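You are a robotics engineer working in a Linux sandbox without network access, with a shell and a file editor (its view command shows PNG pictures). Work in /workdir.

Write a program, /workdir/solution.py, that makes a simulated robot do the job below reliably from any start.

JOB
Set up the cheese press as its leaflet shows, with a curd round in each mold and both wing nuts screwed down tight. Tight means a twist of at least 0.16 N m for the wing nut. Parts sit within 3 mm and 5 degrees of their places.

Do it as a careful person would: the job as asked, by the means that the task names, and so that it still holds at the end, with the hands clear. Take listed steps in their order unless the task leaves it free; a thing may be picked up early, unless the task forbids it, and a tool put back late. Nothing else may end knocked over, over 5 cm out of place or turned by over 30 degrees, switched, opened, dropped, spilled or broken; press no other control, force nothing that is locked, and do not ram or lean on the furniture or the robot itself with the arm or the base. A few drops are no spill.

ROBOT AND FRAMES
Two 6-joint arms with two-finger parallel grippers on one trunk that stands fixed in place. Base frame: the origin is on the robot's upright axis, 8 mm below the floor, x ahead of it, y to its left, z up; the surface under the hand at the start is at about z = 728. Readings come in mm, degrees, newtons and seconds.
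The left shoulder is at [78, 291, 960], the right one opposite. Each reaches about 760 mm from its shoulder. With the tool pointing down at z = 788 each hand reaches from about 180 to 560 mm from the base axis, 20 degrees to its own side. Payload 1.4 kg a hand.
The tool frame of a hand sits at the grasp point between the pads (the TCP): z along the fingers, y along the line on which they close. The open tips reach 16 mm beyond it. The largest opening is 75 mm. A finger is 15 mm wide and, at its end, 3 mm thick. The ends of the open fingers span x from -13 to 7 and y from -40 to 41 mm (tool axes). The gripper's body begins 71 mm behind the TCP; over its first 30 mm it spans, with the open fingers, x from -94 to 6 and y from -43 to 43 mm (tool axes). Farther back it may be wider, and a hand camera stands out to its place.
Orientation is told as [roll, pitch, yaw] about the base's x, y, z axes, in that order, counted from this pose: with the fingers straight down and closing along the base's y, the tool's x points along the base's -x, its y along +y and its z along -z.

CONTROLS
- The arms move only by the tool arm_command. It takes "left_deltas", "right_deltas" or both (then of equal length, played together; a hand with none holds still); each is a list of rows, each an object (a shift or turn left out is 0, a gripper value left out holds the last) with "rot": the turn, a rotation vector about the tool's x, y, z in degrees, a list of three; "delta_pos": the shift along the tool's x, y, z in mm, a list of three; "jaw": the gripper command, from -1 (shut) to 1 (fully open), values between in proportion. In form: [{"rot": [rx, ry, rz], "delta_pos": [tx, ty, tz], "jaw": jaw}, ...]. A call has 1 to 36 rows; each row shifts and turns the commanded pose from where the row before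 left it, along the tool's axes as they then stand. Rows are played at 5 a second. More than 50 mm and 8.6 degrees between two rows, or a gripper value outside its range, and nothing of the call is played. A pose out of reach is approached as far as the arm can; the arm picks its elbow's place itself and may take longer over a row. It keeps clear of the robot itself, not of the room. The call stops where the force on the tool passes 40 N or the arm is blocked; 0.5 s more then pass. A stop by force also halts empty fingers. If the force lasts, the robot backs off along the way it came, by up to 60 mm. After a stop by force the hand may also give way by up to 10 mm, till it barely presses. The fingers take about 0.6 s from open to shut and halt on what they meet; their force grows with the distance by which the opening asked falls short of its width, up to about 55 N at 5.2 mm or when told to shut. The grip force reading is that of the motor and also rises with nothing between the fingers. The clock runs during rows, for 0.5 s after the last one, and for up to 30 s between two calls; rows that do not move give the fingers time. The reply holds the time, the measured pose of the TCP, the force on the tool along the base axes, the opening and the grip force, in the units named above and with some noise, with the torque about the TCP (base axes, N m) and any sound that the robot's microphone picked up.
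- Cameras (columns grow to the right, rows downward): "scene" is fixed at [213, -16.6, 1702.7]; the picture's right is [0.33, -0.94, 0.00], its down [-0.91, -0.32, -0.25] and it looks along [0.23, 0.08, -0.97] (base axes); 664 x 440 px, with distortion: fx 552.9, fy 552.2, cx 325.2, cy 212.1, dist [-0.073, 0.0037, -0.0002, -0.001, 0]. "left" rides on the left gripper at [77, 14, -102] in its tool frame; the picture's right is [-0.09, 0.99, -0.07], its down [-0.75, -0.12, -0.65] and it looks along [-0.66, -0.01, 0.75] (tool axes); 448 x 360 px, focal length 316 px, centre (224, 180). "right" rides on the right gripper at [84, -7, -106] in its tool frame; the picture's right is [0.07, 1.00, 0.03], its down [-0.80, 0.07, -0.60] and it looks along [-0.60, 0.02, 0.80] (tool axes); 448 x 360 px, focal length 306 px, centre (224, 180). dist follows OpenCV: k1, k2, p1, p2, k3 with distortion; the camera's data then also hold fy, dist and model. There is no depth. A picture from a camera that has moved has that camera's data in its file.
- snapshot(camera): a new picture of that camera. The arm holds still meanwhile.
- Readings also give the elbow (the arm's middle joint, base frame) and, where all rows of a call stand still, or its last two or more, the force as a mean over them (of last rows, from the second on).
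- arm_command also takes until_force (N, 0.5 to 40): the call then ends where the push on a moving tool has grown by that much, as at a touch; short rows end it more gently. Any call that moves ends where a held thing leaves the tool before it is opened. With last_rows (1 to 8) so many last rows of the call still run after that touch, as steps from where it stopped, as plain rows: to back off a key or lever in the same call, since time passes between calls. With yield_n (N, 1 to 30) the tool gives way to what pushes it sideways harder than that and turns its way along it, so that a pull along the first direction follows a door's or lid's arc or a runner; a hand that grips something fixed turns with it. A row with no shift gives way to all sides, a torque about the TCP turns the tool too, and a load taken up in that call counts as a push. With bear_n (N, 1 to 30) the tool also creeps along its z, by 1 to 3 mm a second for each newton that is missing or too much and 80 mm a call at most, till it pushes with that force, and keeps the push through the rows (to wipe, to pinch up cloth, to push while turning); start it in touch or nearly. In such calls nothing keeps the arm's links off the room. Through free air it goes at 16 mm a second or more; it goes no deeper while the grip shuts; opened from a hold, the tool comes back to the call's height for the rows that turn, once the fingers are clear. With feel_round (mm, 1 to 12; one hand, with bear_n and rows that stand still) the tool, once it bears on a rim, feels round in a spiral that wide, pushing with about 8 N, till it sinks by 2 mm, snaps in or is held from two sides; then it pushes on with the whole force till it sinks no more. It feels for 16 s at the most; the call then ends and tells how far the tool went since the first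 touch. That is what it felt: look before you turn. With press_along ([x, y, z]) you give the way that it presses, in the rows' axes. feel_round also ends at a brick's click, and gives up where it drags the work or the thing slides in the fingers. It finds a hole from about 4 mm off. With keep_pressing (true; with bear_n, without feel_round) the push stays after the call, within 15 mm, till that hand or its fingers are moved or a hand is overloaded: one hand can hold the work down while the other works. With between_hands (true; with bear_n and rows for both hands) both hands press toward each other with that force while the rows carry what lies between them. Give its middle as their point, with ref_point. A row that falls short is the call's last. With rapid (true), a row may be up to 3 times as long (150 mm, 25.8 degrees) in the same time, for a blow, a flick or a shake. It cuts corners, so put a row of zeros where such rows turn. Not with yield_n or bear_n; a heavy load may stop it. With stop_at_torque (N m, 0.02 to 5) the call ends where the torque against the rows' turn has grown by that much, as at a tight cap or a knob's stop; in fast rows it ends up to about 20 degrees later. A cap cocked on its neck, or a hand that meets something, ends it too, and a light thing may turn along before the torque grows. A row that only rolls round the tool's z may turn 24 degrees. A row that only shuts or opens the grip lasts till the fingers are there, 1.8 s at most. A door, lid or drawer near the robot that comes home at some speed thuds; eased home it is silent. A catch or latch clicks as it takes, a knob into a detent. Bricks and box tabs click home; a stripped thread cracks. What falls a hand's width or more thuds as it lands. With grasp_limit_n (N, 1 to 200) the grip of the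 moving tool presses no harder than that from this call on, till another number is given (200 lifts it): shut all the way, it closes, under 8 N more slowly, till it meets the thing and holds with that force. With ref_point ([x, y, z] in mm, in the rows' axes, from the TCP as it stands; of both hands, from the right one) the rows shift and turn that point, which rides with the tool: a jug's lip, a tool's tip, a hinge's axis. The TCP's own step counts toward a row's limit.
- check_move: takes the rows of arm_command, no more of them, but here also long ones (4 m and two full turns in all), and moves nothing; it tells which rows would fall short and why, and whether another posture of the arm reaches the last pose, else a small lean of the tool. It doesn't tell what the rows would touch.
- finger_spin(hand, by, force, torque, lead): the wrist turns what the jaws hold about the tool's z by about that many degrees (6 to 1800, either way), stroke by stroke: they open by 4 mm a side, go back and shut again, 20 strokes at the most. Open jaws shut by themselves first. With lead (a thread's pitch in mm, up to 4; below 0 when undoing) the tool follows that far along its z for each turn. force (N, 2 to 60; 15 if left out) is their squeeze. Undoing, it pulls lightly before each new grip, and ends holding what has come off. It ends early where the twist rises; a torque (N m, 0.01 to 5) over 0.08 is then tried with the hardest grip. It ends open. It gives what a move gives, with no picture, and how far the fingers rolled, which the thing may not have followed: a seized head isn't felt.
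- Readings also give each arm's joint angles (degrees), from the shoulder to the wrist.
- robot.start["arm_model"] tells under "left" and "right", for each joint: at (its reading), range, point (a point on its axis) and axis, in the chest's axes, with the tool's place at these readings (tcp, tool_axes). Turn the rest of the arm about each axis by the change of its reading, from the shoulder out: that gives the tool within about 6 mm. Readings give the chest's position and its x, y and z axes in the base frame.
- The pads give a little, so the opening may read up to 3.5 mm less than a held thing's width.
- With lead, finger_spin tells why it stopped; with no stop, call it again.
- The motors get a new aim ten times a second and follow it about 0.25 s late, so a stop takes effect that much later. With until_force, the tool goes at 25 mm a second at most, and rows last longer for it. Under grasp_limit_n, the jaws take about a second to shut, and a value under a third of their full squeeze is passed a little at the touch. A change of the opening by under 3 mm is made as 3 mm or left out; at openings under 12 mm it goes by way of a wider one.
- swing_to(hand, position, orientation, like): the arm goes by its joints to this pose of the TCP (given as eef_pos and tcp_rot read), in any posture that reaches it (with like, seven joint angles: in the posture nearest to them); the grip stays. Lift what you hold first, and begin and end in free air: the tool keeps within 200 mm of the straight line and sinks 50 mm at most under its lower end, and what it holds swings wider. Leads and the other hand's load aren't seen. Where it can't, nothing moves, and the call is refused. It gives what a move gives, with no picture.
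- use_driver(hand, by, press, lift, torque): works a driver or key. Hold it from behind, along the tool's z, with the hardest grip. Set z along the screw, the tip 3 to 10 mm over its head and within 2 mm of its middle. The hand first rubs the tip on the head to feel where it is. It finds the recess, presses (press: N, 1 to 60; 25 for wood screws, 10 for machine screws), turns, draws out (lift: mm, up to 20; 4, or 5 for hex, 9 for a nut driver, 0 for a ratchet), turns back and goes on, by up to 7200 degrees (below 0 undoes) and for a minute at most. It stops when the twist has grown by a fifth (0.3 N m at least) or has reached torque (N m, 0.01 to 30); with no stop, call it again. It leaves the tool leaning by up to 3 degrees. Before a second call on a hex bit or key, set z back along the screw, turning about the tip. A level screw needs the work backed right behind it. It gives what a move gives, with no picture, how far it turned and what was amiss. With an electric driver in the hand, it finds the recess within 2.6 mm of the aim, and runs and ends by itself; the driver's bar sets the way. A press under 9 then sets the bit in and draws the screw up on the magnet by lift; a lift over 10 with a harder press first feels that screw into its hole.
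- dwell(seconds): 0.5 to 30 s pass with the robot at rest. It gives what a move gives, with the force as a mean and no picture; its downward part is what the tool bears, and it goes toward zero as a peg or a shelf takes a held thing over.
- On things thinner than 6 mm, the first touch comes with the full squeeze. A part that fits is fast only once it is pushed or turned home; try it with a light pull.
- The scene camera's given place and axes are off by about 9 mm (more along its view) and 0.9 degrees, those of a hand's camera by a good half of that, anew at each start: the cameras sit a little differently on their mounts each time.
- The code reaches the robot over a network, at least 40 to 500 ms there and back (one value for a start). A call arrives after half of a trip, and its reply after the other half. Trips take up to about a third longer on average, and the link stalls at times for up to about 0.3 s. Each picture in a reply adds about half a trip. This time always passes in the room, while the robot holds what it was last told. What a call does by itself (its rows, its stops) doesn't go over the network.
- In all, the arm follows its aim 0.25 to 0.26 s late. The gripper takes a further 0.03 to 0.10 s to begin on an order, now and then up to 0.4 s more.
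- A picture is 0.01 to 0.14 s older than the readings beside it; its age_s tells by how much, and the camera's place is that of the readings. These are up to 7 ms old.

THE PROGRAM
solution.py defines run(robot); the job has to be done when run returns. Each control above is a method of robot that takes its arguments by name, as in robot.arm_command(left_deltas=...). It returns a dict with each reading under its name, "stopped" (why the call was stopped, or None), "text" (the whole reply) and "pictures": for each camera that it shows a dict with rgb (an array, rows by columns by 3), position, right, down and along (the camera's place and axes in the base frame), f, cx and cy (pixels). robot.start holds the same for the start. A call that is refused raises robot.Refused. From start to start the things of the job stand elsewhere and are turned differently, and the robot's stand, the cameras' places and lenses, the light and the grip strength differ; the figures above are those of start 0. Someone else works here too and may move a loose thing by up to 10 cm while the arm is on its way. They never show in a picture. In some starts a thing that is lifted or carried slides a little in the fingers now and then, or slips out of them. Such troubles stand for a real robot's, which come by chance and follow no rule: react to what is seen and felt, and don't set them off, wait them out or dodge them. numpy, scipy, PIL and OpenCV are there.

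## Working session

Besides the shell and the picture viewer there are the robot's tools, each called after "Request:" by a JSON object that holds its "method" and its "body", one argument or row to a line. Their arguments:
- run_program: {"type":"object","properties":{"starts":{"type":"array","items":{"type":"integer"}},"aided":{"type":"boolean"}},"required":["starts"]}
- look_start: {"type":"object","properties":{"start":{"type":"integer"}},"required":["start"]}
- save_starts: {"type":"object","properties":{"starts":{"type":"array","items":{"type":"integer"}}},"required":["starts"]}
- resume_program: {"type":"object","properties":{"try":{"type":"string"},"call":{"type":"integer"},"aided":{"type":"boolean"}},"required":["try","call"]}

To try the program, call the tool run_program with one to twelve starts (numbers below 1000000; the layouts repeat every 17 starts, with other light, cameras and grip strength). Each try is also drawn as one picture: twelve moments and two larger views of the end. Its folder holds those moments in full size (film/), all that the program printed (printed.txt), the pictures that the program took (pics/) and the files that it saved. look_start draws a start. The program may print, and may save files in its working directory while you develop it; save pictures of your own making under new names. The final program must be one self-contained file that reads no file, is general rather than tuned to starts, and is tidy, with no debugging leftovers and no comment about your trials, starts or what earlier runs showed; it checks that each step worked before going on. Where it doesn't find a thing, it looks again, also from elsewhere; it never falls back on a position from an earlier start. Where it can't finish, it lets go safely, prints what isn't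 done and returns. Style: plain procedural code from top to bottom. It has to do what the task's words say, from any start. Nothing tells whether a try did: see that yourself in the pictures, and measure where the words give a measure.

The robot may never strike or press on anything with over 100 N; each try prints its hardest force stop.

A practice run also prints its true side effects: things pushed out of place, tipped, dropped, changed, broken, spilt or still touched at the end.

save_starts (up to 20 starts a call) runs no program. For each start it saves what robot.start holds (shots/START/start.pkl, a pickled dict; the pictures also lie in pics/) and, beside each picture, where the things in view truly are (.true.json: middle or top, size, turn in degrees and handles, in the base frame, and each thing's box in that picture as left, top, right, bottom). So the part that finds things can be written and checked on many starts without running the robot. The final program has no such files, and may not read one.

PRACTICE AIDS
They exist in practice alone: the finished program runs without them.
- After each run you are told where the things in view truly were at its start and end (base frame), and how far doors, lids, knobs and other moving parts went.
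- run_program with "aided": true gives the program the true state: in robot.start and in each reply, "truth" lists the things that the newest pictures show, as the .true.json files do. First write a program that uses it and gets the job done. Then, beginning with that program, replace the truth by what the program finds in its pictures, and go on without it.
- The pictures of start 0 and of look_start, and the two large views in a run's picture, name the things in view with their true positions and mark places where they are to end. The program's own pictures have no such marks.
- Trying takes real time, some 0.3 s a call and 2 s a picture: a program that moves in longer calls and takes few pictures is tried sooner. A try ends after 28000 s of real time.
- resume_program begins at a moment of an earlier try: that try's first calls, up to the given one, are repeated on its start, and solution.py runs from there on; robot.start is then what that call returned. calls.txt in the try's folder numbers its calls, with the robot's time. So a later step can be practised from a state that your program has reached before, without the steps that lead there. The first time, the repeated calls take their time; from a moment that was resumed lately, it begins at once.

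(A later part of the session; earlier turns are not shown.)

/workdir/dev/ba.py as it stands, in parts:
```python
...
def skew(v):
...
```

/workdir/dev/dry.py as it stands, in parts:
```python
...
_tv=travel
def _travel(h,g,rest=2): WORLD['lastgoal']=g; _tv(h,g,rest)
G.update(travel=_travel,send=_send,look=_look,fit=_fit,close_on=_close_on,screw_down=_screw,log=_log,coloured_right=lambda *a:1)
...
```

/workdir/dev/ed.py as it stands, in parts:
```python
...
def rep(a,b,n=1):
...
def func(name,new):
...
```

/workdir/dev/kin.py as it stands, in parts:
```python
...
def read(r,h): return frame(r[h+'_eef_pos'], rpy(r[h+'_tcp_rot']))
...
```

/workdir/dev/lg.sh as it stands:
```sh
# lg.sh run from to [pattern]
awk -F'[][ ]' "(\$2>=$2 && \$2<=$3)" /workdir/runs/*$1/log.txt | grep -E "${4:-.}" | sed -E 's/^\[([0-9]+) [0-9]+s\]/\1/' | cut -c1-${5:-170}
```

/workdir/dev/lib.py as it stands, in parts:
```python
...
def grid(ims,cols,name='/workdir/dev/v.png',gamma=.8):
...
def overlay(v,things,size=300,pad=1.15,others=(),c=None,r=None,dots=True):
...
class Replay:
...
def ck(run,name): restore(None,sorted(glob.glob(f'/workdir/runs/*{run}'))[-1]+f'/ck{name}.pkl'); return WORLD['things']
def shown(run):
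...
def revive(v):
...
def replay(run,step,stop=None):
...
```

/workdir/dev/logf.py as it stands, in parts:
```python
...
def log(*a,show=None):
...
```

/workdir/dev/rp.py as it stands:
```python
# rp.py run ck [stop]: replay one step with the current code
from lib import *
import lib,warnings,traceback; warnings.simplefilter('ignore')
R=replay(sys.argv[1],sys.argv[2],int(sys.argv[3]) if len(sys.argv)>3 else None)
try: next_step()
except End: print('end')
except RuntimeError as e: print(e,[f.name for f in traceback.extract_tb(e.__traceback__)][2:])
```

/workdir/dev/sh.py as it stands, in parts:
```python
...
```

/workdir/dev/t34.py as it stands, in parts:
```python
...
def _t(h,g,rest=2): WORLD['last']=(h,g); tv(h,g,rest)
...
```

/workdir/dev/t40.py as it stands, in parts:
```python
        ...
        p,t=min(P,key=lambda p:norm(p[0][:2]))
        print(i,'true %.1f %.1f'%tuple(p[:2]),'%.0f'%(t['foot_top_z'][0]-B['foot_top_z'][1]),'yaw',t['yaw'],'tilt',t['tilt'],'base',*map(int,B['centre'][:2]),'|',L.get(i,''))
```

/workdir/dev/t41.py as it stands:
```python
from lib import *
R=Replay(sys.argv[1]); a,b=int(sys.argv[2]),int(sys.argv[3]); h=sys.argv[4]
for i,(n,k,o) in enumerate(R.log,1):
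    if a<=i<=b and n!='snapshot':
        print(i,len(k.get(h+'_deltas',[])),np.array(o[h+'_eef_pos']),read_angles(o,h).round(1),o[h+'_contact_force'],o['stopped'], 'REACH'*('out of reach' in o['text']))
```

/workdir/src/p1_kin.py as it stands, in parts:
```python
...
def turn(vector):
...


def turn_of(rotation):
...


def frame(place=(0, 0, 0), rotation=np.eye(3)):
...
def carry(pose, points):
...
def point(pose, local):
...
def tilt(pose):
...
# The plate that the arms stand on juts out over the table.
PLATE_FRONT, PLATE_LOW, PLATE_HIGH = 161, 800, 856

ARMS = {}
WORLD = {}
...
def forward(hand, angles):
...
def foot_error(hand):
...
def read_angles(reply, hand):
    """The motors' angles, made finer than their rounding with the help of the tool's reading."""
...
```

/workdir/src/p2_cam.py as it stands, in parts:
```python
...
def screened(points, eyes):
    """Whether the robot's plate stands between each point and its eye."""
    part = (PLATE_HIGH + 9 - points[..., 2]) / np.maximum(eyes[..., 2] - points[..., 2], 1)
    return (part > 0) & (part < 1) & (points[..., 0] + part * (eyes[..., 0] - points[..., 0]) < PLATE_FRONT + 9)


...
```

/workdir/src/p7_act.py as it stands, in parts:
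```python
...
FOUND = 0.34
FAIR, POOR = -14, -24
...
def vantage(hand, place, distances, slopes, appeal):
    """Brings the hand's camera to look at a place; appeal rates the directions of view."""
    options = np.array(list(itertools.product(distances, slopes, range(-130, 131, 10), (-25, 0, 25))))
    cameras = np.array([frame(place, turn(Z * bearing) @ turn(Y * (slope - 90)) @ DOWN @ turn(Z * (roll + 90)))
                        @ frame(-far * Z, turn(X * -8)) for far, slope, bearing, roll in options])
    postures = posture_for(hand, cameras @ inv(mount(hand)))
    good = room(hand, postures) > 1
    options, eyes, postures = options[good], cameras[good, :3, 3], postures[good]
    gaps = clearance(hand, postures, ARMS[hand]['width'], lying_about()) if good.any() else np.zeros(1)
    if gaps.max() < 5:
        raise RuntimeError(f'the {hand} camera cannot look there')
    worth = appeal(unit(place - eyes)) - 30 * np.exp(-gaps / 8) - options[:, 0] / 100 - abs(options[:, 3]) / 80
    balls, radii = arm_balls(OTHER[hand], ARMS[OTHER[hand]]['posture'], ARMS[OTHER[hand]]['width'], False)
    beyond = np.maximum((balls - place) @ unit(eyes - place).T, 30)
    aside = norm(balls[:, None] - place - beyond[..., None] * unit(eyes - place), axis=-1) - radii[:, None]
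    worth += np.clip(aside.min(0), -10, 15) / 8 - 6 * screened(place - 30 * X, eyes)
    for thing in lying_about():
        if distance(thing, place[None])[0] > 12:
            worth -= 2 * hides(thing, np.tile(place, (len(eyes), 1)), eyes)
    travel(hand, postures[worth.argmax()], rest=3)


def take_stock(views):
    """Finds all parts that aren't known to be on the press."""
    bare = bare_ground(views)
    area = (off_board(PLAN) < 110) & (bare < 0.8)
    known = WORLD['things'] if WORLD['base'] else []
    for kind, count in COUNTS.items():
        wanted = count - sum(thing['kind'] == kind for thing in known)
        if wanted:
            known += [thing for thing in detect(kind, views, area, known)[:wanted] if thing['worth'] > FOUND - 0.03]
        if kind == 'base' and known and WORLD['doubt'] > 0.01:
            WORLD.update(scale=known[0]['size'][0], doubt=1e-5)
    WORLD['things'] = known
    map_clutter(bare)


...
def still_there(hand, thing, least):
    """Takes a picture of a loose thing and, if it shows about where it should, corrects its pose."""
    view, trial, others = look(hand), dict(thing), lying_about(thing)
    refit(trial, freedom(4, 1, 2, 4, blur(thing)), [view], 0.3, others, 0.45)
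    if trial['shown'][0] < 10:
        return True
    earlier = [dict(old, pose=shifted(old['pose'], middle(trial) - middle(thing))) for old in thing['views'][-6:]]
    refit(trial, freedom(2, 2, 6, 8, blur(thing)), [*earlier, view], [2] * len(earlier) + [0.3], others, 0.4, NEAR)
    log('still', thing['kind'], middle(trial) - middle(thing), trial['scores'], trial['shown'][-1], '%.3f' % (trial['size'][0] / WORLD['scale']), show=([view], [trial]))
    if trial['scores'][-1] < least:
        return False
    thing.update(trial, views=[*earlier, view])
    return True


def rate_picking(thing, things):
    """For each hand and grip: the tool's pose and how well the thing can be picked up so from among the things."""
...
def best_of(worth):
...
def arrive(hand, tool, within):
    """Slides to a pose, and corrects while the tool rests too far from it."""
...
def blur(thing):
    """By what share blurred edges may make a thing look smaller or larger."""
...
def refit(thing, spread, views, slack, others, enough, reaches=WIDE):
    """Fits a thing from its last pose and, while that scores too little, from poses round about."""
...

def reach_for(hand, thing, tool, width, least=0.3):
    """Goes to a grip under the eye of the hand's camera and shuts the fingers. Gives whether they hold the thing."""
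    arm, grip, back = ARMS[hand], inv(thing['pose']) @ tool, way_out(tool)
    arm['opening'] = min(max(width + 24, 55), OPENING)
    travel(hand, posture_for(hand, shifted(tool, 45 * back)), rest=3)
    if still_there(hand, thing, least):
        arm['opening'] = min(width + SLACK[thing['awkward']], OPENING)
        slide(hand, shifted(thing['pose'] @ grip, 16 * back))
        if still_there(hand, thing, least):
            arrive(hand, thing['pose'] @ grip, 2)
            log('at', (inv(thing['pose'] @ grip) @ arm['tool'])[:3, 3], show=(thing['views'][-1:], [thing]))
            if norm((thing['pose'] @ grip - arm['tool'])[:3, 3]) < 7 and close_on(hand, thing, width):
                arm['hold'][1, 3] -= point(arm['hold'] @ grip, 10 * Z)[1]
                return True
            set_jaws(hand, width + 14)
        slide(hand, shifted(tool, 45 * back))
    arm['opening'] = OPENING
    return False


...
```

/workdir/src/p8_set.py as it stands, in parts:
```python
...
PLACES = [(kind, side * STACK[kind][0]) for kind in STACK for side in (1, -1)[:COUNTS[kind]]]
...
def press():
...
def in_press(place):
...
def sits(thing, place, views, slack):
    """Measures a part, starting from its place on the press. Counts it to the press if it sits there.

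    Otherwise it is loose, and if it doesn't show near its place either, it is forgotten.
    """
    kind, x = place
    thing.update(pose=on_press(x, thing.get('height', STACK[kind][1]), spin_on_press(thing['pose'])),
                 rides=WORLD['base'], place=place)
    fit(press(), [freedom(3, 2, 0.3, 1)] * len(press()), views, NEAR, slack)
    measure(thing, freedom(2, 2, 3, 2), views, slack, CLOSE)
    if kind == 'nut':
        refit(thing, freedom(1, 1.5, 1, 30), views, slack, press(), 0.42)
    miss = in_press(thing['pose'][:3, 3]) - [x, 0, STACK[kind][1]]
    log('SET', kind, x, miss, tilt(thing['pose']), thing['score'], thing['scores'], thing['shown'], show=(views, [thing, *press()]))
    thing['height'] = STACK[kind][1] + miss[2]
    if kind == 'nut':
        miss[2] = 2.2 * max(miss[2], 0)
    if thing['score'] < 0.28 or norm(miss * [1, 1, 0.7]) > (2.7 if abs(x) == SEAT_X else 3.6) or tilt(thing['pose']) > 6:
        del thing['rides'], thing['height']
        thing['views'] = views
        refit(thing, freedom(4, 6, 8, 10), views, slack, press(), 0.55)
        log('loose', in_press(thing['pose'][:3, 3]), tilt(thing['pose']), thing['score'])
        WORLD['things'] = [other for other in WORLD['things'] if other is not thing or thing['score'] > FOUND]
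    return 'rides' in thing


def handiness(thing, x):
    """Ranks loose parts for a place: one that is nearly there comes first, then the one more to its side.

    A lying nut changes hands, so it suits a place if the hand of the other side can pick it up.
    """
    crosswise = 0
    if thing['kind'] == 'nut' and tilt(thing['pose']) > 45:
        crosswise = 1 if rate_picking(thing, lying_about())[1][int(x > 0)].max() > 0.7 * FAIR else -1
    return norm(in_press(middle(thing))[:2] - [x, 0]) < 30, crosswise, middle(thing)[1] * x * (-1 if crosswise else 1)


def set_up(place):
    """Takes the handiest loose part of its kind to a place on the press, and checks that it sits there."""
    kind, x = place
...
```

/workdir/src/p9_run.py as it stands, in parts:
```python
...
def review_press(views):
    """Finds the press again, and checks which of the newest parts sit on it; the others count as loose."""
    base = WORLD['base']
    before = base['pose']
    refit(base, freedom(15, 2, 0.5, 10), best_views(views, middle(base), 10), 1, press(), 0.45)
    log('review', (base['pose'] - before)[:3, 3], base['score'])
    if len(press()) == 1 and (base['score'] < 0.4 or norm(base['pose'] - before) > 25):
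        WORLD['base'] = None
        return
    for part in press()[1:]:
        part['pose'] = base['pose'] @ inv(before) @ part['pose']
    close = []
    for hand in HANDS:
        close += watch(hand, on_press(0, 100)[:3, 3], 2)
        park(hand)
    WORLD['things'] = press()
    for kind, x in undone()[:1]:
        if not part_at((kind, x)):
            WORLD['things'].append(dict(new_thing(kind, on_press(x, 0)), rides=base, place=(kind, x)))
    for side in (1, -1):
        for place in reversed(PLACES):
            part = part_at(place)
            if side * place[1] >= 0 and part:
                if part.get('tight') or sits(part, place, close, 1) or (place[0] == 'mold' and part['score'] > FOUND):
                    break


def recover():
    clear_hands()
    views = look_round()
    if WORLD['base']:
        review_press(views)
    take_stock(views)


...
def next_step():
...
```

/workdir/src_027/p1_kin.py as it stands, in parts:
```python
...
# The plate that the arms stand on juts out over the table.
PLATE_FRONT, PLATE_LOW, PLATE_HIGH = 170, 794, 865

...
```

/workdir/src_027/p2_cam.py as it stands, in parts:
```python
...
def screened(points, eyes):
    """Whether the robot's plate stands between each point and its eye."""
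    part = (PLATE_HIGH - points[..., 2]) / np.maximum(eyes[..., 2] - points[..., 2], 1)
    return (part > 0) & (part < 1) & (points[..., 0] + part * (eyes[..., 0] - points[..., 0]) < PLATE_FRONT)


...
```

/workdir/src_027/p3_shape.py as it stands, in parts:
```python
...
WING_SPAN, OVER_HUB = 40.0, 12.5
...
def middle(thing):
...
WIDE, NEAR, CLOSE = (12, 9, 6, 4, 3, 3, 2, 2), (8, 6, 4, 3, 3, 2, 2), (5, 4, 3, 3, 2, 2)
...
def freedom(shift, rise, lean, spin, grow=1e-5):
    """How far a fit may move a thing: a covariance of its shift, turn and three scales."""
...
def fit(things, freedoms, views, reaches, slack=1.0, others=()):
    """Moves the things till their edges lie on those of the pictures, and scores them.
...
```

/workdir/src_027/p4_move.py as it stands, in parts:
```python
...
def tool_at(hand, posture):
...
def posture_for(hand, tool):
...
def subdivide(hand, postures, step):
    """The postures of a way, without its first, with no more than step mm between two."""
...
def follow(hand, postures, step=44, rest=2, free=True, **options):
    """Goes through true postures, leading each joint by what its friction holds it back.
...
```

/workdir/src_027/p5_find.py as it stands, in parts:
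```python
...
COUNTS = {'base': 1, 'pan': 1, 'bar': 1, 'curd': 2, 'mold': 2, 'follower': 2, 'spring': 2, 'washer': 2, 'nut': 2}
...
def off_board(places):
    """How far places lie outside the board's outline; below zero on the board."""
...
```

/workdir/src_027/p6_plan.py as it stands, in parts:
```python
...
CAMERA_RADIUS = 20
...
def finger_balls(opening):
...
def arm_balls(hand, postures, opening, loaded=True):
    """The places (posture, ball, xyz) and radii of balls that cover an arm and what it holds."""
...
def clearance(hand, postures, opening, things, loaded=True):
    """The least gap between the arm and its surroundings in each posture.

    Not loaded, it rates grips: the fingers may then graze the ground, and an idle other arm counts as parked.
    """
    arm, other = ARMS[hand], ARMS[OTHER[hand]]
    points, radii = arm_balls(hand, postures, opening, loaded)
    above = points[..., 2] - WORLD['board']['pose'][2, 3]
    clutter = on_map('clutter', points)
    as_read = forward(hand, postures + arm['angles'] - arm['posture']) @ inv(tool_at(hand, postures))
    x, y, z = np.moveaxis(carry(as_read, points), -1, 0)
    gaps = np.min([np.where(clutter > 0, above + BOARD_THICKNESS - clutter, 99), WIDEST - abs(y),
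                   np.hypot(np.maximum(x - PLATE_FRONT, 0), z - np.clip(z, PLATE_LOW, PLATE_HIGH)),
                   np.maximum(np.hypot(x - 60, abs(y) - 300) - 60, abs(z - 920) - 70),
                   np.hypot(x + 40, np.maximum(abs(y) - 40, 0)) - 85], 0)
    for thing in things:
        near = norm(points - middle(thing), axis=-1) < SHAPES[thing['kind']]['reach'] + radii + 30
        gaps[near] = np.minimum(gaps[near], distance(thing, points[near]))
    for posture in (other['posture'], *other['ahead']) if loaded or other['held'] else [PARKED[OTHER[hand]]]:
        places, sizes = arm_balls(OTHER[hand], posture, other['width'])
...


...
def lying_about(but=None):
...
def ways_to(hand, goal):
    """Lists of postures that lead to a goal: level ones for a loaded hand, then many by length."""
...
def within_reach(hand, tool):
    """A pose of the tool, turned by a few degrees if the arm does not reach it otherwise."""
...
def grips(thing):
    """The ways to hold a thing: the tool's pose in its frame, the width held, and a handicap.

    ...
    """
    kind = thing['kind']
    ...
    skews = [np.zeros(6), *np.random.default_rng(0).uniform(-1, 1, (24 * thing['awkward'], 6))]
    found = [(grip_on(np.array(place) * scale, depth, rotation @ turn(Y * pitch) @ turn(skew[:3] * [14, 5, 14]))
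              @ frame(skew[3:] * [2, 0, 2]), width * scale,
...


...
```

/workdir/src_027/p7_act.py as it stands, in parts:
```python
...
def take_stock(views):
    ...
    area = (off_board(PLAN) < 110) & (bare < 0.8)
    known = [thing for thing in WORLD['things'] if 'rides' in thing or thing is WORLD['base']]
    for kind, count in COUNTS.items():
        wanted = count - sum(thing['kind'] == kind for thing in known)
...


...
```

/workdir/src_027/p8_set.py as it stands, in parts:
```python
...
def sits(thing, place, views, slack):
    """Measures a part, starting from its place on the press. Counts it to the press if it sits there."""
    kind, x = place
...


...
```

```bash
cd /workdir/dev && cat > t44.py <<'E'
from lib import *
import re
for run,c in (('029_start122',6),('029_start125',6)):
    ck(run,c); R=Replay(run)
    for i,(n,k,o) in enumerate(R.log,1):
        if n=='arm_command' and "robot's body" in o['text']:
            h='left' if 'left_deltas' in k else 'right'; q=read_angles(o,h); w=o[h+'_grip_width']
            nf=len(finger_balls(w)); names=['finger']*nf+['cam']+['up']*2+['fore']*5+['wr']*4+['body']*3+['plate']*25+['brk']*4
            P,r=arm_balls(h,q,w,False); P=carry(inv(foot_error(h)),P); x,y,z=P.T
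            g=np.hypot(np.maximum(x-PLATE_FRONT,0),z-np.clip(z,PLATE_LOW,PLATE_HIGH))-r; j=g.argmin()
            g2=np.min([np.maximum(np.hypot(x - 60, abs(y) - 300) - 60, abs(z - 920) - 70),np.hypot(x + 40, np.maximum(abs(y) - 40, 0)) - 85],0)-r
            T=forward(h,q)
            print(i,h,'w%.0f'%w,T[:3,3].round(),T[:3,0],q.round(),'gap %.0f'%g[j],names[j],P[j].round(),point(inv(T),P[j]).round(),'g2 %.0f'%g2.min(),names[g2.argmin()])
E
python t44.py
```

```text
81 left w26 [193. -31. 748.] [ 0.61  0.35 -0.71] [ -56.   59.  -10.  -17.  -39. -115.] gap 8 finger [182. -31. 842.] [-73. -26. -54.] g2 68 up
97 left w26 [191. -25. 756.] [ 0.64  0.39 -0.67] [ -57.   56.   -8.  -18.  -37. -111.] gap 3 finger [177. -30. 849.] [-73. -26. -54.] g2 63 up
113 left w26 [194. -26. 753.] [ 0.61  0.39 -0.69] [ -56.   59.  -11.  -15.  -38. -113.] gap 9 finger [184. -30. 847.] [-73. -26. -54.] g2 68 up
398 right w56 [ 197. -134.  806.] [-0.66  0.47  0.59] [ 16.  24.  49. -57.  34. -50.] gap 9 finger [ 171. -148.  796.] [  4. -30.  11.] g2 88 up
401 right w35 [ 188. -124.  791.] [-0.67  0.51  0.53] [ 19.  22.  56. -71.  34. -58.] gap 9 finger [ 178. -152.  800.] [ -2. -25. -18.] g2 86 fore
404 right w35 [ 185. -123.  784.] [-0.67  0.52  0.53] [ 20.  23.  58. -74.  33. -59.] gap 7 finger [ 178. -159.  801.] [ -5. -28. -30.] g2 85 fore
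418 right w36 [ 183. -113.  792.] [-0.94 -0.31  0.13] [ 49.  21.  39. -52.   2. -31.] gap 10 finger [176. -91. 799.] [ 0. 23. -8.] g2 82 cam
421 right w36 [ 180. -113.  782.] [-0.95 -0.29  0.13] [ 50.  23.  40. -55.   2. -32.] gap 7 plate [185. -69. 852.] [ -9.  38. -74.] g2 79 cam
433 right w55 [ 198. -113.  822.] [-0.59 -0.67  0.44] [ 50.  37.  15. -25.   4.  -1.] gap 6 finger [ 169. -101.  813.] [ 5. 29. 15.] g2 68 up
436 right w36 [ 196. -114.  820.] [-0.6  -0.67  0.44] [ 51.  37.  16. -26.   4.  -2.] gap 12 finger [ 174. -109.  809.] [ 5. 19. 15.] g2 68 up
439 right w36 [ 188. -114.  796.] [-0.65 -0.64  0.4 ] [ 54.  37.  20. -33.   0.  -8.] gap 6 finger [173. -96. 803.] [ 0. 23. -8.] g2 67 up
451 right w55 [ 197. -100.  816.] [-0.64 -0.63  0.45] [ 53.  39.  12. -24.   3.  -7.] gap 6 finger [169. -87. 805.] [ 5. 29. 15.] g2 62 up
454 right w36 [ 191. -107.  801.] [-0.67 -0.61  0.42] [ 54.  39.  16. -29.  -0. -10.] gap 9 finger [172. -97. 796.] [ 4. 21.  6.] g2 63 up
457 right w36 [ 187. -110.  791.] [-0.68 -0.61  0.4 ] [ 55.  39.  19. -33.  -1. -12.] gap 5 plate [183. -51. 851.] [ -9.  38. -74.] g2 63 up
469 right w55 [ 197. -151.  826.] [-0.82  0.27  0.5 ] [ 15.  18.  48. -51.  32. -34.] gap 13 finger [ 175. -167.  808.] [  5. -29.  15.] g2 72 cam
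309 right w55 [225. 131. 818.] [-0.53 -0.85 -0.02] [ 71.  63. -45. -18.  -9. -13.] gap 15 finger [188. 163. 865.] [ -8.  41. -54.] g2 41 up
312 right w36 [222. 129. 800.] [-0.52 -0.85 -0.03] [ 72.  63. -40. -22. -12. -14.] gap 5 plate [181. 162. 865.] [ -9.  38. -74.] g2 37 up
316 right w36 [222. 129. 788.] [-0.5  -0.86 -0.11] [ 74.  59. -30. -32. -16. -14.] gap -4 plate [174. 159. 850.] [ -9.  38. -74.] g2 30 up
```

```bash
cd /workdir/dev && cat t34.py; python t34.py 029_start125 6 2>&1 | tail -12 | cut -c1-250; python t41.py 029_start128 853 864 right; python sh.py 029_start128 855 857 860 r=50 s=400 c=3
```

```text
from lib import *
import lib,warnings,traceback; warnings.simplefilter('ignore')
R=replay(sys.argv[1],sys.argv[2]); tv=travel
def _t(h,g,rest=2): WORLD['last']=(h,g); tv(h,g,rest)
lib.travel=_t
try: next_step()
except End: print('end')
except RuntimeError as e:
    print(e,[f.name for f in traceback.extract_tb(e.__traceback__)][2:]); h,g=WORLD['last']; a=ARMS[h]
    print(a['posture'],a['tool'][:3,3],g,tool_at(h,g)[:3,3],ARMS[OTHER[h]]['posture'])
    print(clearance(h,np.linspace(a['posture'],g,20),75,lying_about()))
    print(R.log[R.i-1][2]['text'][-500:])
right_eef_pos: [191.2, -358.0, 1013.3]
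right_tcp_rot: [0.7, -5.7, -25.9]
right_contact_force: [2.1, 1.1, 2.1]
right_mean force: [1.82, 0.23, 1.71]
right_wrist_torque: [0.02, -0.04, 0.03]
right_grip_width: 75.1
right_finger_force: 0.0
right_joint angles: [-24.9, -23.0, 0.0, 114.4, 82.8, 89.4, 1.1]
right_elbow: [-15.0, -265.1, 1203.0]
left joints allow a turn about the tool's z of: [50.0, -180.0]
chest position: [-0.0, 0.0, 960.0]
chest axes: [[1.0, 0.0, 0.0], [0.0, 1.0, 0.0], [0.0, 0.0, 1.0]]
853 0 [ 212.8 -360.1 1017.7] [-24.5 -23.4  23.5 -11.4   3.    0.3] [0.5, 0.6, -1.4] None 
854 20 [642.3  10.1 787.5] [ 27.1  66.6 -30.  -89.5   4.2   1.9] [-6.8, -3.2, 1.4] None 
856 5 [660.6  10.  766.9] [ 27.2  71.7 -32.8 -95.7   1.2   3.3] [-8.0, -3.7, 2.5] None 
858 4 [668.5   9.9 754.7] [ 26.3  76.1 -39.5 -92.4   3.8   3.7] [-9.2, -3.6, 2.4] None 
859 3 [666.5  11.9 753.8] [ 26.5  76.3 -40.3 -91.3   4.1   3.9] [-10.1, -4.6, 3.6] None 
860 3 [665.1  13.1 751.4] [ 26.6  76.6 -40.5 -91.    4.1   3.9] [-2.2, 0.1, 1.4] None 
861 3 [663.8  13.2 750.4] [ 26.7  76.5 -40.4 -90.7   4.1   3.9] [-5.4, -1.9, 2.2] None 
862 3 [663.8  13.2 750.4] [ 26.7  76.5 -40.4 -90.7   4.1   3.9] [-5.7, -2.4, 3.4] None 
863 7 [646.4   2.5 780.7] [ 26.3  67.4 -30.1 -90.2   4.4   1.6] [7.9, 4.1, -3.3] None 
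864 10 [580.7 -79.7 908.7] [ 24.7  62.4 -62.7 -24.    2.8  35.8] [-3.1, -0.8, -1.7] None 
```

View /workdir/dev/v.png

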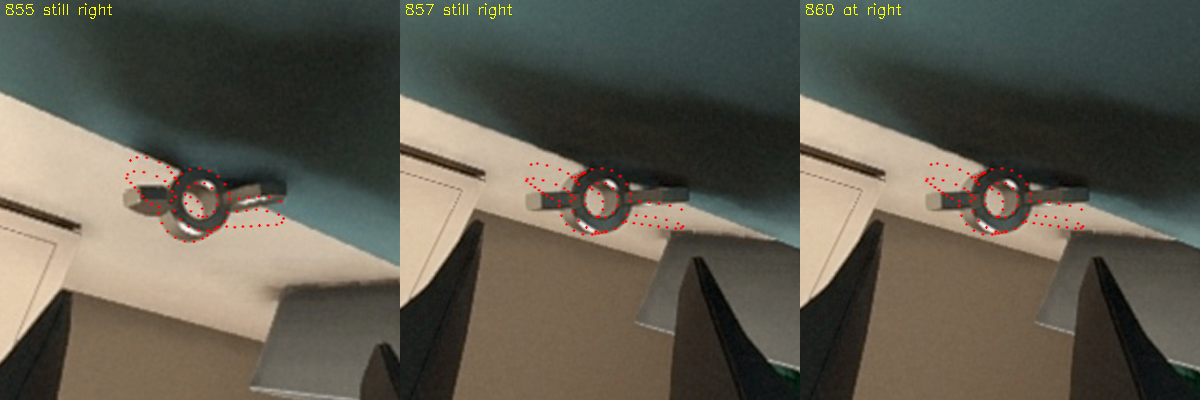

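```bash
cd /workdir/dev && grep -n -A8 "^RESTS" ../src/p5_find.py; python t34.py 029_start125 6 2>&1 | grep -A3 "no free" | cut -c1-250;  python - <<'E'
from ed import *
rep("others, 0.4, NEAR)","others, 0.55, NEAR)")
rep("freedom(2, 2, 6, 8, blur(thing))","freedom(2, 2, 8 + 5 * (thing['kind'] == 'nut'), 8, blur(thing))")
E
python rp.py 029_start128 15 858 | cut -c1-200; grep -h "still nut" ../runs/02[5-9]*/log.txt | sed -E 's/.*\] \[(.*)\] .*/\1/' | awk '{s=0; for(i=1;i<=NF;i++) s+=$i; printf "%.2f/%s ", s/NF, $NF}'
```

```text
74:RESTS = {'base': [(np.eye(3), 180)], 'pan': [(np.eye(3), 180)], 'bar': [(np.eye(3), 180), LYING],
75-         'curd': [STANDING, LYING], 'mold': [STANDING, LYING], 'spring': [STANDING, LYING],
76-         'follower': [STANDING, (turn(X * 112), 360)], 'washer': [STANDING],
77-         'nut': [(np.eye(3), 180), *[(turn(X * 90) @ turn(Z * roll), 360) for roll in (18, -18)]]}
78-
79-
80-def is_round(kind):
81-    return RESTS[kind][0] is STANDING
82-
no free way for the right arm ['set_up', 'stack', 'hover', 'vantage', '_t', 'travel']
[-23.9  -23.04  24.18  -9.82  -0.34  -0.27] [ 197.74 -363.92 1012.29] [ 80.69 -30.62  63.53 -72.05 -32.4  -45.04] [158.68 -67.65 904.5 ] [-62.16  45.14 -17.07 -12.52  24.92 -58.01]
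[ 27.99  39.84  44.    44.    44.    44.    37.25  25.66  10.31  -8.96 -25.3  -32.59 -46.97 -43.25 -38.77 -26.59 -14.26  -1.83  10.7    9.98]
.2]
[852 0s] direct -inf
[852 0s] take nut [663.6 10.7 726.3] tilt 91 right 470 -15.7 [0.69 0.36 -0.62] AWKWARD
[855 1367s] still nut [1.5 0.4 1.0] [0.51 0.46 0.40 0.42 0.40 0.47 0.39] 88 1.003
[857 1369s] still nut [-1.5 0.4 0.7] [0.45 0.41 0.45 0.41 0.47 0.39 0.40] 91 1.008
end
0.55/0.58 0.55/0.65 0.59/0.61 0.56/0.52 0.32/0.48 0.37/0.53 0.43/0.47 0.43/0.50 0.51/0.44 0.50/0.52 0.49/0.46 0.47/0.50 0.50/0.42 0.49/0.49 0.34/0.56 0.39/0.52 0.48/0.49 0.49/0.52 0.62/0.63 0.62/0.64 0.34/0.49 0.39/0.56 0.52/0.59 0.52/0.58 0.52/0.52 0.52/0.50 0.36/0.39 0.54/0.61 0.41/0.59 0.47/0.65 0.36/0.51 0.41/0.56 0.39/0.42 0.39/0.45 0.51/0.57 0.54/0.56 0.32/0.48 0.36/0.49 0.44/0.52 0.45/0.59 0.59/0.61 0.59/0.57 0.37/0.57 0.42/0.58 0.47/0.45 0.46/0.52 0.47/0.36 0.43/0.40 0.44/0.41 0.47/0.48 0.34/0.47 0.38/0.52 0.44/0.39 0.43/0.39 
```

```bash
cd /workdir/dev && cat > t45.py <<'E'
from lib import *
import warnings; warnings.simplefilter('ignore'); WORLD['quiet']=1
R=replay('029_start128',15,858); WORLD['quiet']=1
try: next_step()
except End: pass
t=[t for t in WORLD['things'] if t['kind']=='nut' and 'rides' not in t][0]; V=t['views']; print(t['pose'])
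I=[]
for a in (-40,-30,-20,-10,0,10,20,30,40):
    u=dict(t,pose=t['pose']@frame(rotation=turn(Z*a))); fit([u],[freedom(2,2,13,8,blur(t))],V,NEAR,[2]*6+[.3])
    print(a,'%.2f'%u['score'],u['scores'],turn_of(t['pose'][:3,:3].T@u['pose'][:3,:3]),middle(u)-middle(t))
    if a in (-20,0,20): I+=[overlay(v,[u],190,r=30) for v in V]
grid(I,7)
E
python t45.py
```

```text
[[  0.28  -0.02  -0.96 673.2 ]
 [ -0.96  -0.04  -0.28  14.35]
 [ -0.03   1.    -0.03 728.37]
 [  0.     0.     0.     1.  ]]
-40 0.32 [0.28 0.27 0.32 0.38 0.29 0.33 0.37] [ -2.74   0.   -28.08] [ 0.11 -0.05  0.07]
-30 0.34 [0.34 0.29 0.36 0.35 0.32 0.34 0.36] [ -1.69   0.3  -23.88] [ 0.01 -0.12  0.06]
-20 0.41 [0.43 0.4  0.41 0.44 0.43 0.39 0.36] [-1.85 -0.29 -5.8 ] [-0.31 -0.24  0.06]
-10 0.43 [0.44 0.41 0.44 0.43 0.45 0.38 0.4 ] [-1.01 -0.44 -1.9 ] [-0.28 -0.21  0.02]
0 0.43 [0.45 0.41 0.44 0.41 0.47 0.4  0.4 ] [-0.53 -0.03  0.08] [-0.3  -0.18  0.03]
10 0.42 [0.35 0.28 0.34 0.22 0.39 0.64 0.66] [-1.67 -1.89 18.72] [-0.17  0.01 -0.05]
20 0.42 [0.34 0.28 0.34 0.22 0.38 0.65 0.65] [-1.63 -1.8  18.69] [-0.17  0.   -0.06]
30 0.34 [0.25 0.27 0.28 0.22 0.36 0.51 0.46] [-7.05 -0.92 24.57] [0.25 0.36 0.52]
40 0.30 [0.2  0.26 0.24 0.22 0.29 0.46 0.43] [-2.59  0.68 31.12] [0.25 0.2  0.18]
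```

View /workdir/dev/v.png

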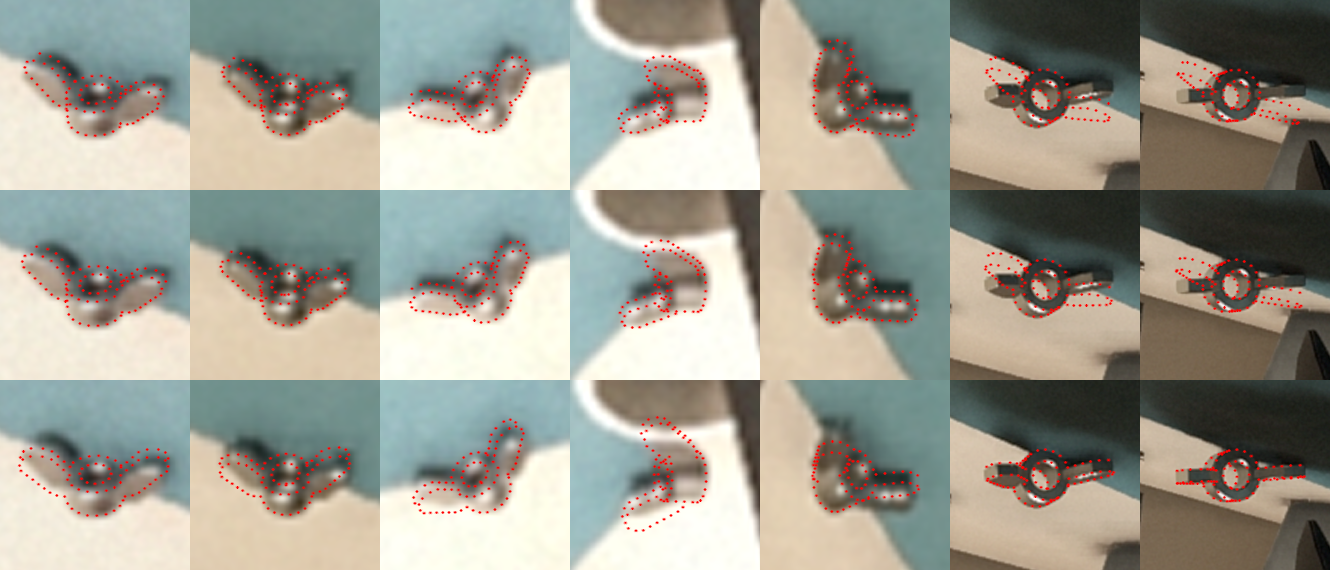

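```bash
cd /workdir/dev && python - <<'E'
from ed import *
rep("others, 0.55, NEAR)","others, 0.4, NEAR)")
rep("freedom(2, 2, 8 + 5 * (thing['kind'] == 'nut'), 8, blur(thing))","freedom(2, 2, 6, 8, blur(thing))")
E
cat > t46.py <<'E'
from lib import *
import warnings; warnings.simplefilter('ignore')
I=[];n=0
for d in sorted(glob.glob('/workdir/runs/02[5679]_*')):
    run=os.path.basename(d)
    try: ck(run,0); S=shown(run)
    except Exception as e: continue
    for i,a,vs,ts in S:
        if a!='still': continue
        v=revive(vs[0]); v['jacobian']=np.zeros((6,6)); t=ts[0]; u=dict(t); fit([u],[freedom(.1,.1,.1,.1)],[v],(2,),.1); s0=u['scores'][0]; n+=1
        w=dict(t); refit(w,freedom(4,1,14,14),[v],.3,[],.55); 
        ang=norm(turn_of(w['pose'][:3,:3]@t['pose'][:3,:3].T))
        if w['scores'][0]>s0+.08:
            print(run,i,t['kind'],'%.2f %.2f ang %.0f'%(s0,w['scores'][0],ang),middle(w)-middle(t)); I+=[overlay(v,[t],130,r=30),overlay(v,[w],130,r=30)]
print(n); grid(I,10)
E
python t46.py
```

```text
026_start105 77 spring 0.00 0.43 ang 20 [ 3.2  -6.86  0.78]
026_start105 304 mold 0.54 0.68 ang 2 [ 0.44 -0.5  -0.11]
026_start106 168 base 0.48 0.57 ang 1 [-1.21 -0.29  0.72]
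026_start106 170 base 0.58 0.68 ang 0 [-0.42 -0.45  0.16]
026_start106 358 mold 0.13 0.36 ang 19 [ -5.62 -10.37   1.09]
026_start106 427 mold 0.27 0.46 ang 9 [ 1.16 -2.26 -0.25]
026_start106 484 mold 0.35 0.50 ang 11 [ 0.62 -1.34  0.25]
026_start106 486 mold 0.27 0.55 ang 11 [-2.05 -1.75  2.22]
026_start108 267 mold 0.42 0.55 ang 12 [0.72 1.62 0.67]
026_start109 510 mold 0.38 0.61 ang 4 [ 1.53  0.9  -0.47]
027_start122 228 mold 0.60 0.68 ang 7 [-0.15  0.34  0.13]
027_start123 292 mold 0.37 0.52 ang 14 [-2.4   0.98  1.8 ]
027_start123 294 mold 0.45 0.57 ang 6 [-2.96 -0.03  1.59]
027_start123 366 mold 0.52 0.63 ang 3 [ 0.37 -0.09  0.47]
027_start126 104 base 0.58 0.71 ang 10 [-0.21 -0.07  0.03]
027_start126 292 mold 0.53 0.63 ang 8 [ 0.9  -0.02 -0.36]
029_start120 699 nut 0.40 0.54 ang 13 [1.12 1.49 0.14]
029_start120 926 nut 0.42 0.54 ang 17 [-1.39 -0.08 -0.  ]
029_start122 321 mold 0.58 0.70 ang 2 [ 0.05  0.46 -0.03]
029_start122 538 follower 0.32 0.47 ang 37 [-1.41  6.39 -2.09]
029_start122 692 follower 0.28 0.38 ang 12 [-2.17  2.95  0.27]
029_start122 768 follower 0.32 0.40 ang 8 [0.21 1.09 0.17]
029_start128 126 base 0.59 0.67 ang 11 [ 0.35  0.43 -0.03]
029_start128 628 nut 0.36 0.55 ang 16 [ 2.54 -0.   -0.44]
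029_start128 630 nut 0.40 0.57 ang 16 [-0.75  0.09 -0.07]
029_start128 857 nut 0.38 0.57 ang 27 [-7.26 -5.39  1.19]
409
```

View /workdir/dev/v.png

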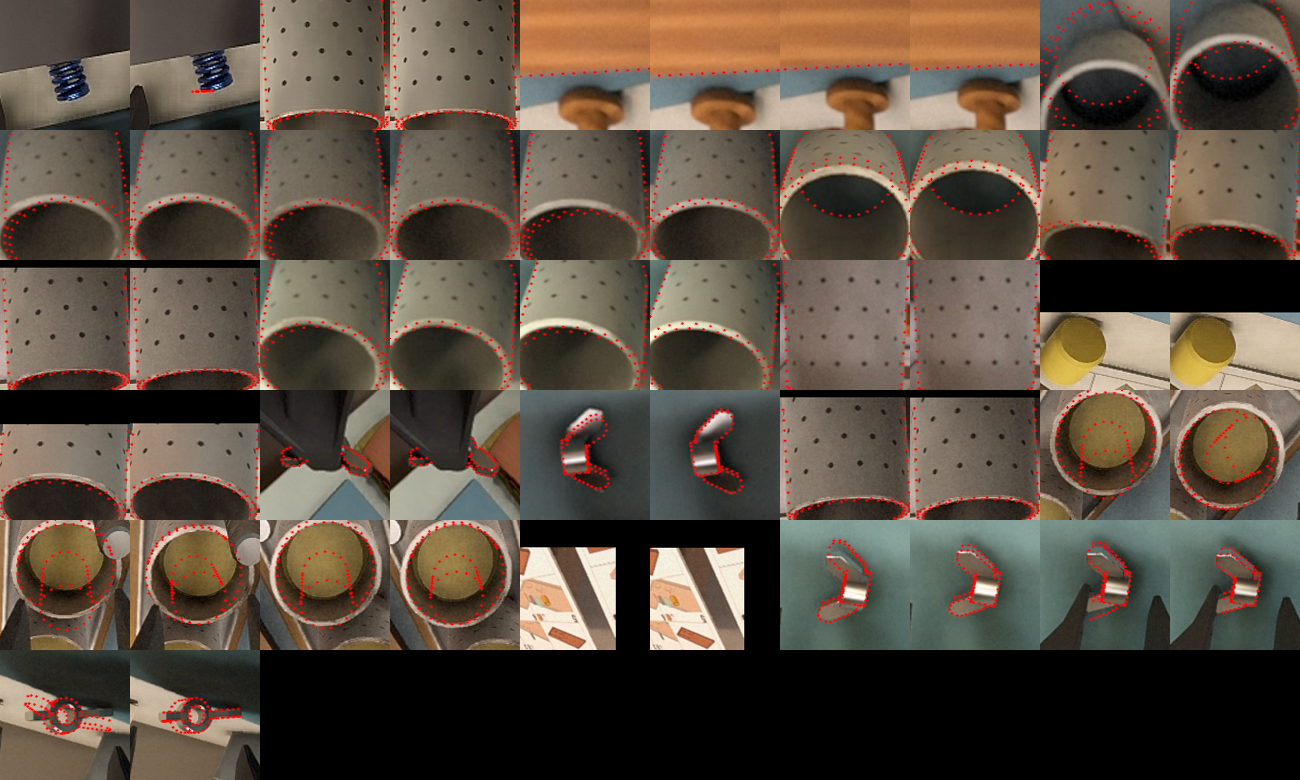

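```bash
cd /workdir/dev && sed -n '/^def coloured_right/,/^def /p' ../src/p5_find.py | head -24; python - <<'E'
from ed import *
rep("PLATE_FRONT, PLATE_LOW, PLATE_HIGH = 161, 800, 856","PLATE_FRONT, PLATE_LOW, PLATE_HIGH = 170, 794, 865")
rep("part = (PLATE_HIGH + 9 - points[..., 2])","part = (PLATE_HIGH - points[..., 2])")
rep("points[..., 0]) < PLATE_FRONT + 9)","points[..., 0]) < PLATE_FRONT)")
rep("z - np.clip(z, PLATE_LOW, PLATE_HIGH)),\n","z - np.clip(z, PLATE_LOW, PLATE_HIGH))\n                   + 8 * (radii == CAMERA_RADIUS),\n")
rep('''0.3], others, 0.4, NEAR)
''','''0.3], others, 0.4, NEAR)
    toppled = dict(trial)
    refit(toppled, freedom(2, 1, 14, 14), [view], 0.3, others, 0.55)
    if toppled['scores'][0] > trial['scores'][-1] + 0.12 and toppled['score'] > 0.42:
        trial, earlier = toppled, []
''')
rep('''        if still_there(hand, thing, least):
            arrive(''','''        if still_there(hand, thing, least) and fits_in(hand, thing['pose'] @ grip):
            arrive(''')
rep('''def reach_for(''','''def fits_in(hand, tool):
    posture = posture_for(hand, within_reach(hand, tool))
    return clearance(hand, posture[None], ARMS[hand]['opening'], [], False)[0] > -11


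def reach_for(''')
E
cat > t45.py <<'E'
from lib import *
import warnings; warnings.simplefilter('ignore')
R=replay('029_start128',15,858)
try: next_step()
except End: pass
t=[t for t in WORLD['things'] if t['kind']=='nut' and 'rides' not in t][0]; print(t['pose'], off_board(middle(t)), WORLD['board']['pose'][2,3])
for roll in (0,-19,-38):
    u=dict(t,pose=t['pose']@frame(rotation=turn(Z*roll))); tools,w=rate_picking(u,[u,*lying_about(t)]); wd=grips(u)[1]
    for x in np.unique(wd):
        ww=np.where(wd==x,w,-np.inf); b=best_of(ww); print(roll,'%.1f %.1f'%(x,ww.max()),b,tools[b][:3,2],tools[b][:3,1])
E
python t45.py
```

```text
def coloured_right(thing, views):
    """In what share of the pictures the thing's inside has the colour of its kind."""
    skin = SHAPES[thing['kind']]['skin']
    inside = SHAPES[thing['kind']]['middle'] * 0.3 + skin * 0.7
    tones = tones_at(views, carry(sized(thing), inside)[None]).reshape(-1, 3)
    return share(likeness(thing['kind'], tones), tones)


def overlap(thing, others):
[852 0s] direct -inf
[852 0s] take nut [663.6 10.7 726.3] tilt 91 right 470 -15.7 [0.69 0.36 -0.62] AWKWARD
[855 1367s] still nut [1.2 -0.3 1.2] [0.55] 88 1.004
[857 1369s] still nut [-1.4 1.0 0.9] [0.64 0.66] 91 1.008
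[[  0.26  -0.08  -0.96 673.07]
 [ -0.92   0.28  -0.27  14.04]
 [  0.29   0.96  -0.   728.43]
 [  0.     0.     0.     1.  ]] -9.192748949125956 717.6469842651268
0 12.8 -19.9 (np.int64(0), np.int64(1699)) [ 0.41 -0.64 -0.65] [0.89 0.44 0.13]
0 15.9 -inf (np.int64(0), np.int64(0)) [0.56 0.39 0.73] [-0.26  0.92 -0.29]
0 41.0 -18.2 (np.int64(1), np.int64(497)) [ 0.72  0.19 -0.67] [-0.28  0.96 -0.03]
-19 12.8 -inf (np.int64(0), np.int64(0)) [0.63 0.15 0.77] [-0.27  0.96  0.04]
-19 15.9 -inf (np.int64(0), np.int64(0)) [0.63 0.15 0.77] [-0.27  0.96  0.04]
-19 41.0 -12.0 (np.int64(1), np.int64(18)) [ 0.73  0.23 -0.64] [-0.27  0.96  0.04]
-38 12.8 -inf (np.int64(0), np.int64(0)) [ 0.69 -0.09  0.72] [-0.25  0.9   0.36]
-38 15.9 -inf (np.int64(0), np.int64(0)) [ 0.69 -0.09  0.72] [-0.25  0.9   0.36]
-38 41.0 -17.8 (np.int64(1), np.int64(434)) [ 0.74  0.23 -0.63] [-0.19  0.97  0.13]
```

```bash
cd /workdir/dev && python - <<'E'
from ed import *
rep("turn(skew[:3] * [14, 5, 14]))","turn(skew[:3] * [14, 5, 4 if width == WING_SPAN else 14]))")
rep('''        WORLD['things'] = [other for other in WORLD['things'] if other is not thing or thing['score'] > FOUND]
''','')
rep('''    """Measures a part, starting from its place on the press. Counts it to the press if it sits there.

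    Otherwise it is loose, and if it doesn't show near its place either, it is forgotten.
    """''','''    """Measures a part, starting from its place on the press. Counts it to the press if it sits there."""''')
rep('''    known = WORLD['things'] if WORLD['base'] else []
''','''    known = [thing for thing in WORLD['things'] if 'rides' in thing or thing is WORLD['base']]
''')
rep('''    WORLD['things'] = press()
''','')
rep('''    """Finds the press again, and checks which of the newest parts sit on it; the others count as loose."""''',
'''    """Finds the press again and checks which of the newest parts sit on it. Gives those that show near their places instead."""''')
rep('''        WORLD['base'] = None
        return
''','''        WORLD['base'] = None
        return []
''')
rep('''    for side in (1, -1):
        for place in reversed(PLACES):''','''    parts = press()[1:]
    for side in (1, -1):
        for place in reversed(PLACES):''')
rep('''part['score'] > FOUND):
                    break
''','''part['score'] > FOUND):
                    break
    return [part for part in parts if 'rides' not in part and part['score'] > FOUND]
''')
rep('''    if WORLD['base']:
        review_press(views)
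    take_stock(views)
''','''    strays = review_press(views) if WORLD['base'] else []
    take_stock(views)
    for stray in strays:
        alike = [thing for thing in WORLD['things'] if thing['kind'] == stray['kind']]
        if sum('rides' in thing or thing['worth'] > FOUND for thing in alike) < COUNTS[stray['kind']]:
            WORLD['things'].append(stray)
''')
func('travel','''
def free_way(hand, goal):
    """The first way to a posture that keeps well clear of everything, or else the clearest; None if all are blocked."""
    arm, best, best_gap = ARMS[hand], None, -np.inf
    for way in ways_to(hand, goal):
        postures = np.vstack([arm['posture'], subdivide(hand, [arm['posture'], *way, goal], 20)])
        gaps = clearance(hand, postures, max(arm['width'], arm['opening']), lying_about())
        gone = 0.3 * np.r_[0, norm(np.diff(tool_at(hand, postures)[:, :3, 3], axis=0), axis=1).cumsum()]
        wanted = np.minimum(np.minimum(gaps[0] + gone, gaps[-1] + gone[-1] - gone) - 5, 22)
        if (gaps - wanted).min() > best_gap and (gaps > np.minimum(wanted, 3)).all():
            best, best_gap = [*way, goal], (gaps - wanted).min()
        if best_gap >= 0:
            break
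    return best


def travel(hand, *goals, rest=2):
    """Goes to the first of the postures to which there is a free way."""
    arm, way = ARMS[hand], next(filter(None, (free_way(hand, goal) for goal in goals)), None)
    if not way:
        raise RuntimeError(f'no free way for the {hand} arm')
    step = 44 if not arm['held'] else 14 if arm['held']['kind'] == 'base' else 32
    stopped = follow(hand, way, step, rest)
    if stopped and (stopped != 'out of reach' or abs(arm['posture'] - way[-1]).max() > 8):
        raise RuntimeError(f'the {hand} arm was stopped: {stopped}')
''')
rep('''    travel(hand, postures[worth.argmax()], rest=3)
''','''    goals = []
    for _ in range(4):
        goals.append(postures[worth.argmax()])
        worth -= 10 * (abs(postures - goals[-1]).max(1) < 30)
    travel(hand, *goals, rest=3)
''')
func('handiness','''
def handiness(thing, x):
    """Ranks loose parts for a place: one that is nearly there, one that its twin doesn't hinder, one more to that side.

    A lying nut changes hands, so it suits a place if the hand of the other side can pick it up.
    """
    unlike = [other for other in lying_about() if other is thing or other['kind'] != thing['kind']]
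    worth, crosswise = rate_picking(thing, lying_about())[1], 0
    if thing['kind'] == 'nut' and tilt(thing['pose']) > 45:
        crosswise = 1 if worth[int(x > 0)].max() > 0.7 * FAIR else -1
    return (norm(in_press(middle(thing))[:2] - [x, 0]) < 30, worth.max() + 3 > rate_picking(thing, unlike)[1].max(),
            crosswise, middle(thing)[1] * x * (-1 if crosswise else 1))
''')
for f in ('dry.py','t34.py'):
    s=open(f).read().replace("def _travel(h,g,rest=2): WORLD['lastgoal']=g; _tv(h,g,rest)","def _travel(h,*g,rest=2): WORLD['lastgoal']=g[0]; _tv(h,*g,rest=rest)").replace("def _t(h,g,rest=2): WORLD['last']=(h,g); tv(h,g,rest)","def _t(h,*g,rest=2): WORLD['last']=(h,g[0]); tv(h,*g,rest=rest)"); open(f,'w').write(s)
E
cat > sm.py <<'E'
# sm.py run...: compact summary of the logs
import sys,re,glob
for d in sorted(sum([glob.glob(f'/workdir/runs/{a}*') for a in sys.argv[1:]],[])):
    steps=[]; 
    for l in open(d+'/log.txt'):
        m=re.match(r'\[(\d+) \d+s\] (\w+) ?(.*)',l)
        if not m: continue
        if m[2]=='STEP': steps.append([m[1],re.sub(r"[(',)]",'',m[3]).split(),[]])
        elif steps: steps[-1][2].append((m[2],m[3]))
    out=[]
    for i,s,L in steps:
        n=lambda k:sum(a==k for a,b in L); t=f'{s[0]}{s[1][:3]}@{i}:'
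        for k,c,lim in (('take','T',1),('found','F',0),('thread','d',3),('settle','s',3),('catch','c',0),('stroke','k',0),('loose','L',0),('MISHAP','M',0)):
            if n(k)>lim: t+=f'{c}{n(k)}'
        if s[1] in('pan','bar'): t+=''.join('b'+b.split(']')[0]+']' for a,b in L if a=='bias')
        tw=[b.split()[2] for a,b in L if a=='twist']
        if tw: t+=' tw '+','.join(x[2:] for x in tw[-4:])
        if not t.endswith(':'): out.append(t)
    print(d.split('/')[-1],' | '.join(out))
E
python sm.py 029; bash lg.sh 029_start120 0 2000 'catch' | cut -c1-60 | tr '\n' '|';bash lg.sh 029_start125 0 2000 'catch' | cut -c1-60| tr '\n' '|'; bash lg.sh 029_start128 0 2000 'catch' | cut -c1-60| tr '\n' '|'
```

```text
029_start120 1bas@54:T4 | 2pan@145:d5b[-0.02 -0.54 0.75] | 3cur@197:s7 | 4cur@244:s4 | 6mol@311:T2 | 9bar@439:b[0.20 -0.03 0.11] | 12was@553:d10 | 14nut@653:T4F1c1 | 15nut@771:k11 tw 25,29,33,33 | 16nut@924:T2c1 | 17nut@997:k11 tw 26,27,36,36
029_start122 1bas@54:T6F3 | 2pan@168:d7b[-0.56 -0.91 -0.95] | 3cur@229:s8 | 4cur@281:s4 | 6mol@350:s5 | 7fol@396:T5F4L1M1 | 8fol@536:F1L1M1 | 9fol@609:F1L1M1 | 10fol@688:F1L1M1 | 11fol@766:F1M1
029_start125 1bas@54:T2 | 2pan@100:b[-0.4 1.1 0.6] | 3cur@140:T2 | 5mol@218:d5 | 7fol@307:T2F1L1M1 | 9fol@448:d4s6 | 10bar@509:b[-0.2 0.8 -1.2] | 15nut@667:T2c1 | 16nut@739:k12 tw 08,25,32,39 | 17nut@888:s7c3 | 18nut@958:k12 tw 25,28,35,34
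029_start128 1bas@54:T4 | 2pan@145:b[0.02 -0.02 0.13] | 7fol@330:s7 | 8fol@384:s5 | 9bar@430:d4b[-0.21 0.08 0.04] | 12was@534:d4 | 13was@572:d7 | 14nut@625:T2c1 | 15nut@693:k12 tw 07,12,31,37 | 16nut@852:T2F1L1M1 | 17nut@934:L1M1 | 18nut@1000:L1M1 | 19nut@1066:L1M1 | 20nut@1134:M1
766 catch [2.2 0.8 -4.0] [-6.2 5.1 -6.0]|992 catch [0.9 -0.7 -4.4] [-5.8 -2.1 -5.0]|734 catch [0.4 -0.6 -2.1] [-1.8 4.2 -5.6]|913 catch [-1.3 -0.1 6.4] [-4.2 -3.5 -2.4]|925 catch [0.1 -0.3 4.9] [-3.6 -2.6 -1.6]|953 catch [0.4 1.2 -1.7] [-4.5 -4.5 -5.3]|688 catch [1.5 -0.4 -2.9] [-5.7 5.1 -7.1]|
```

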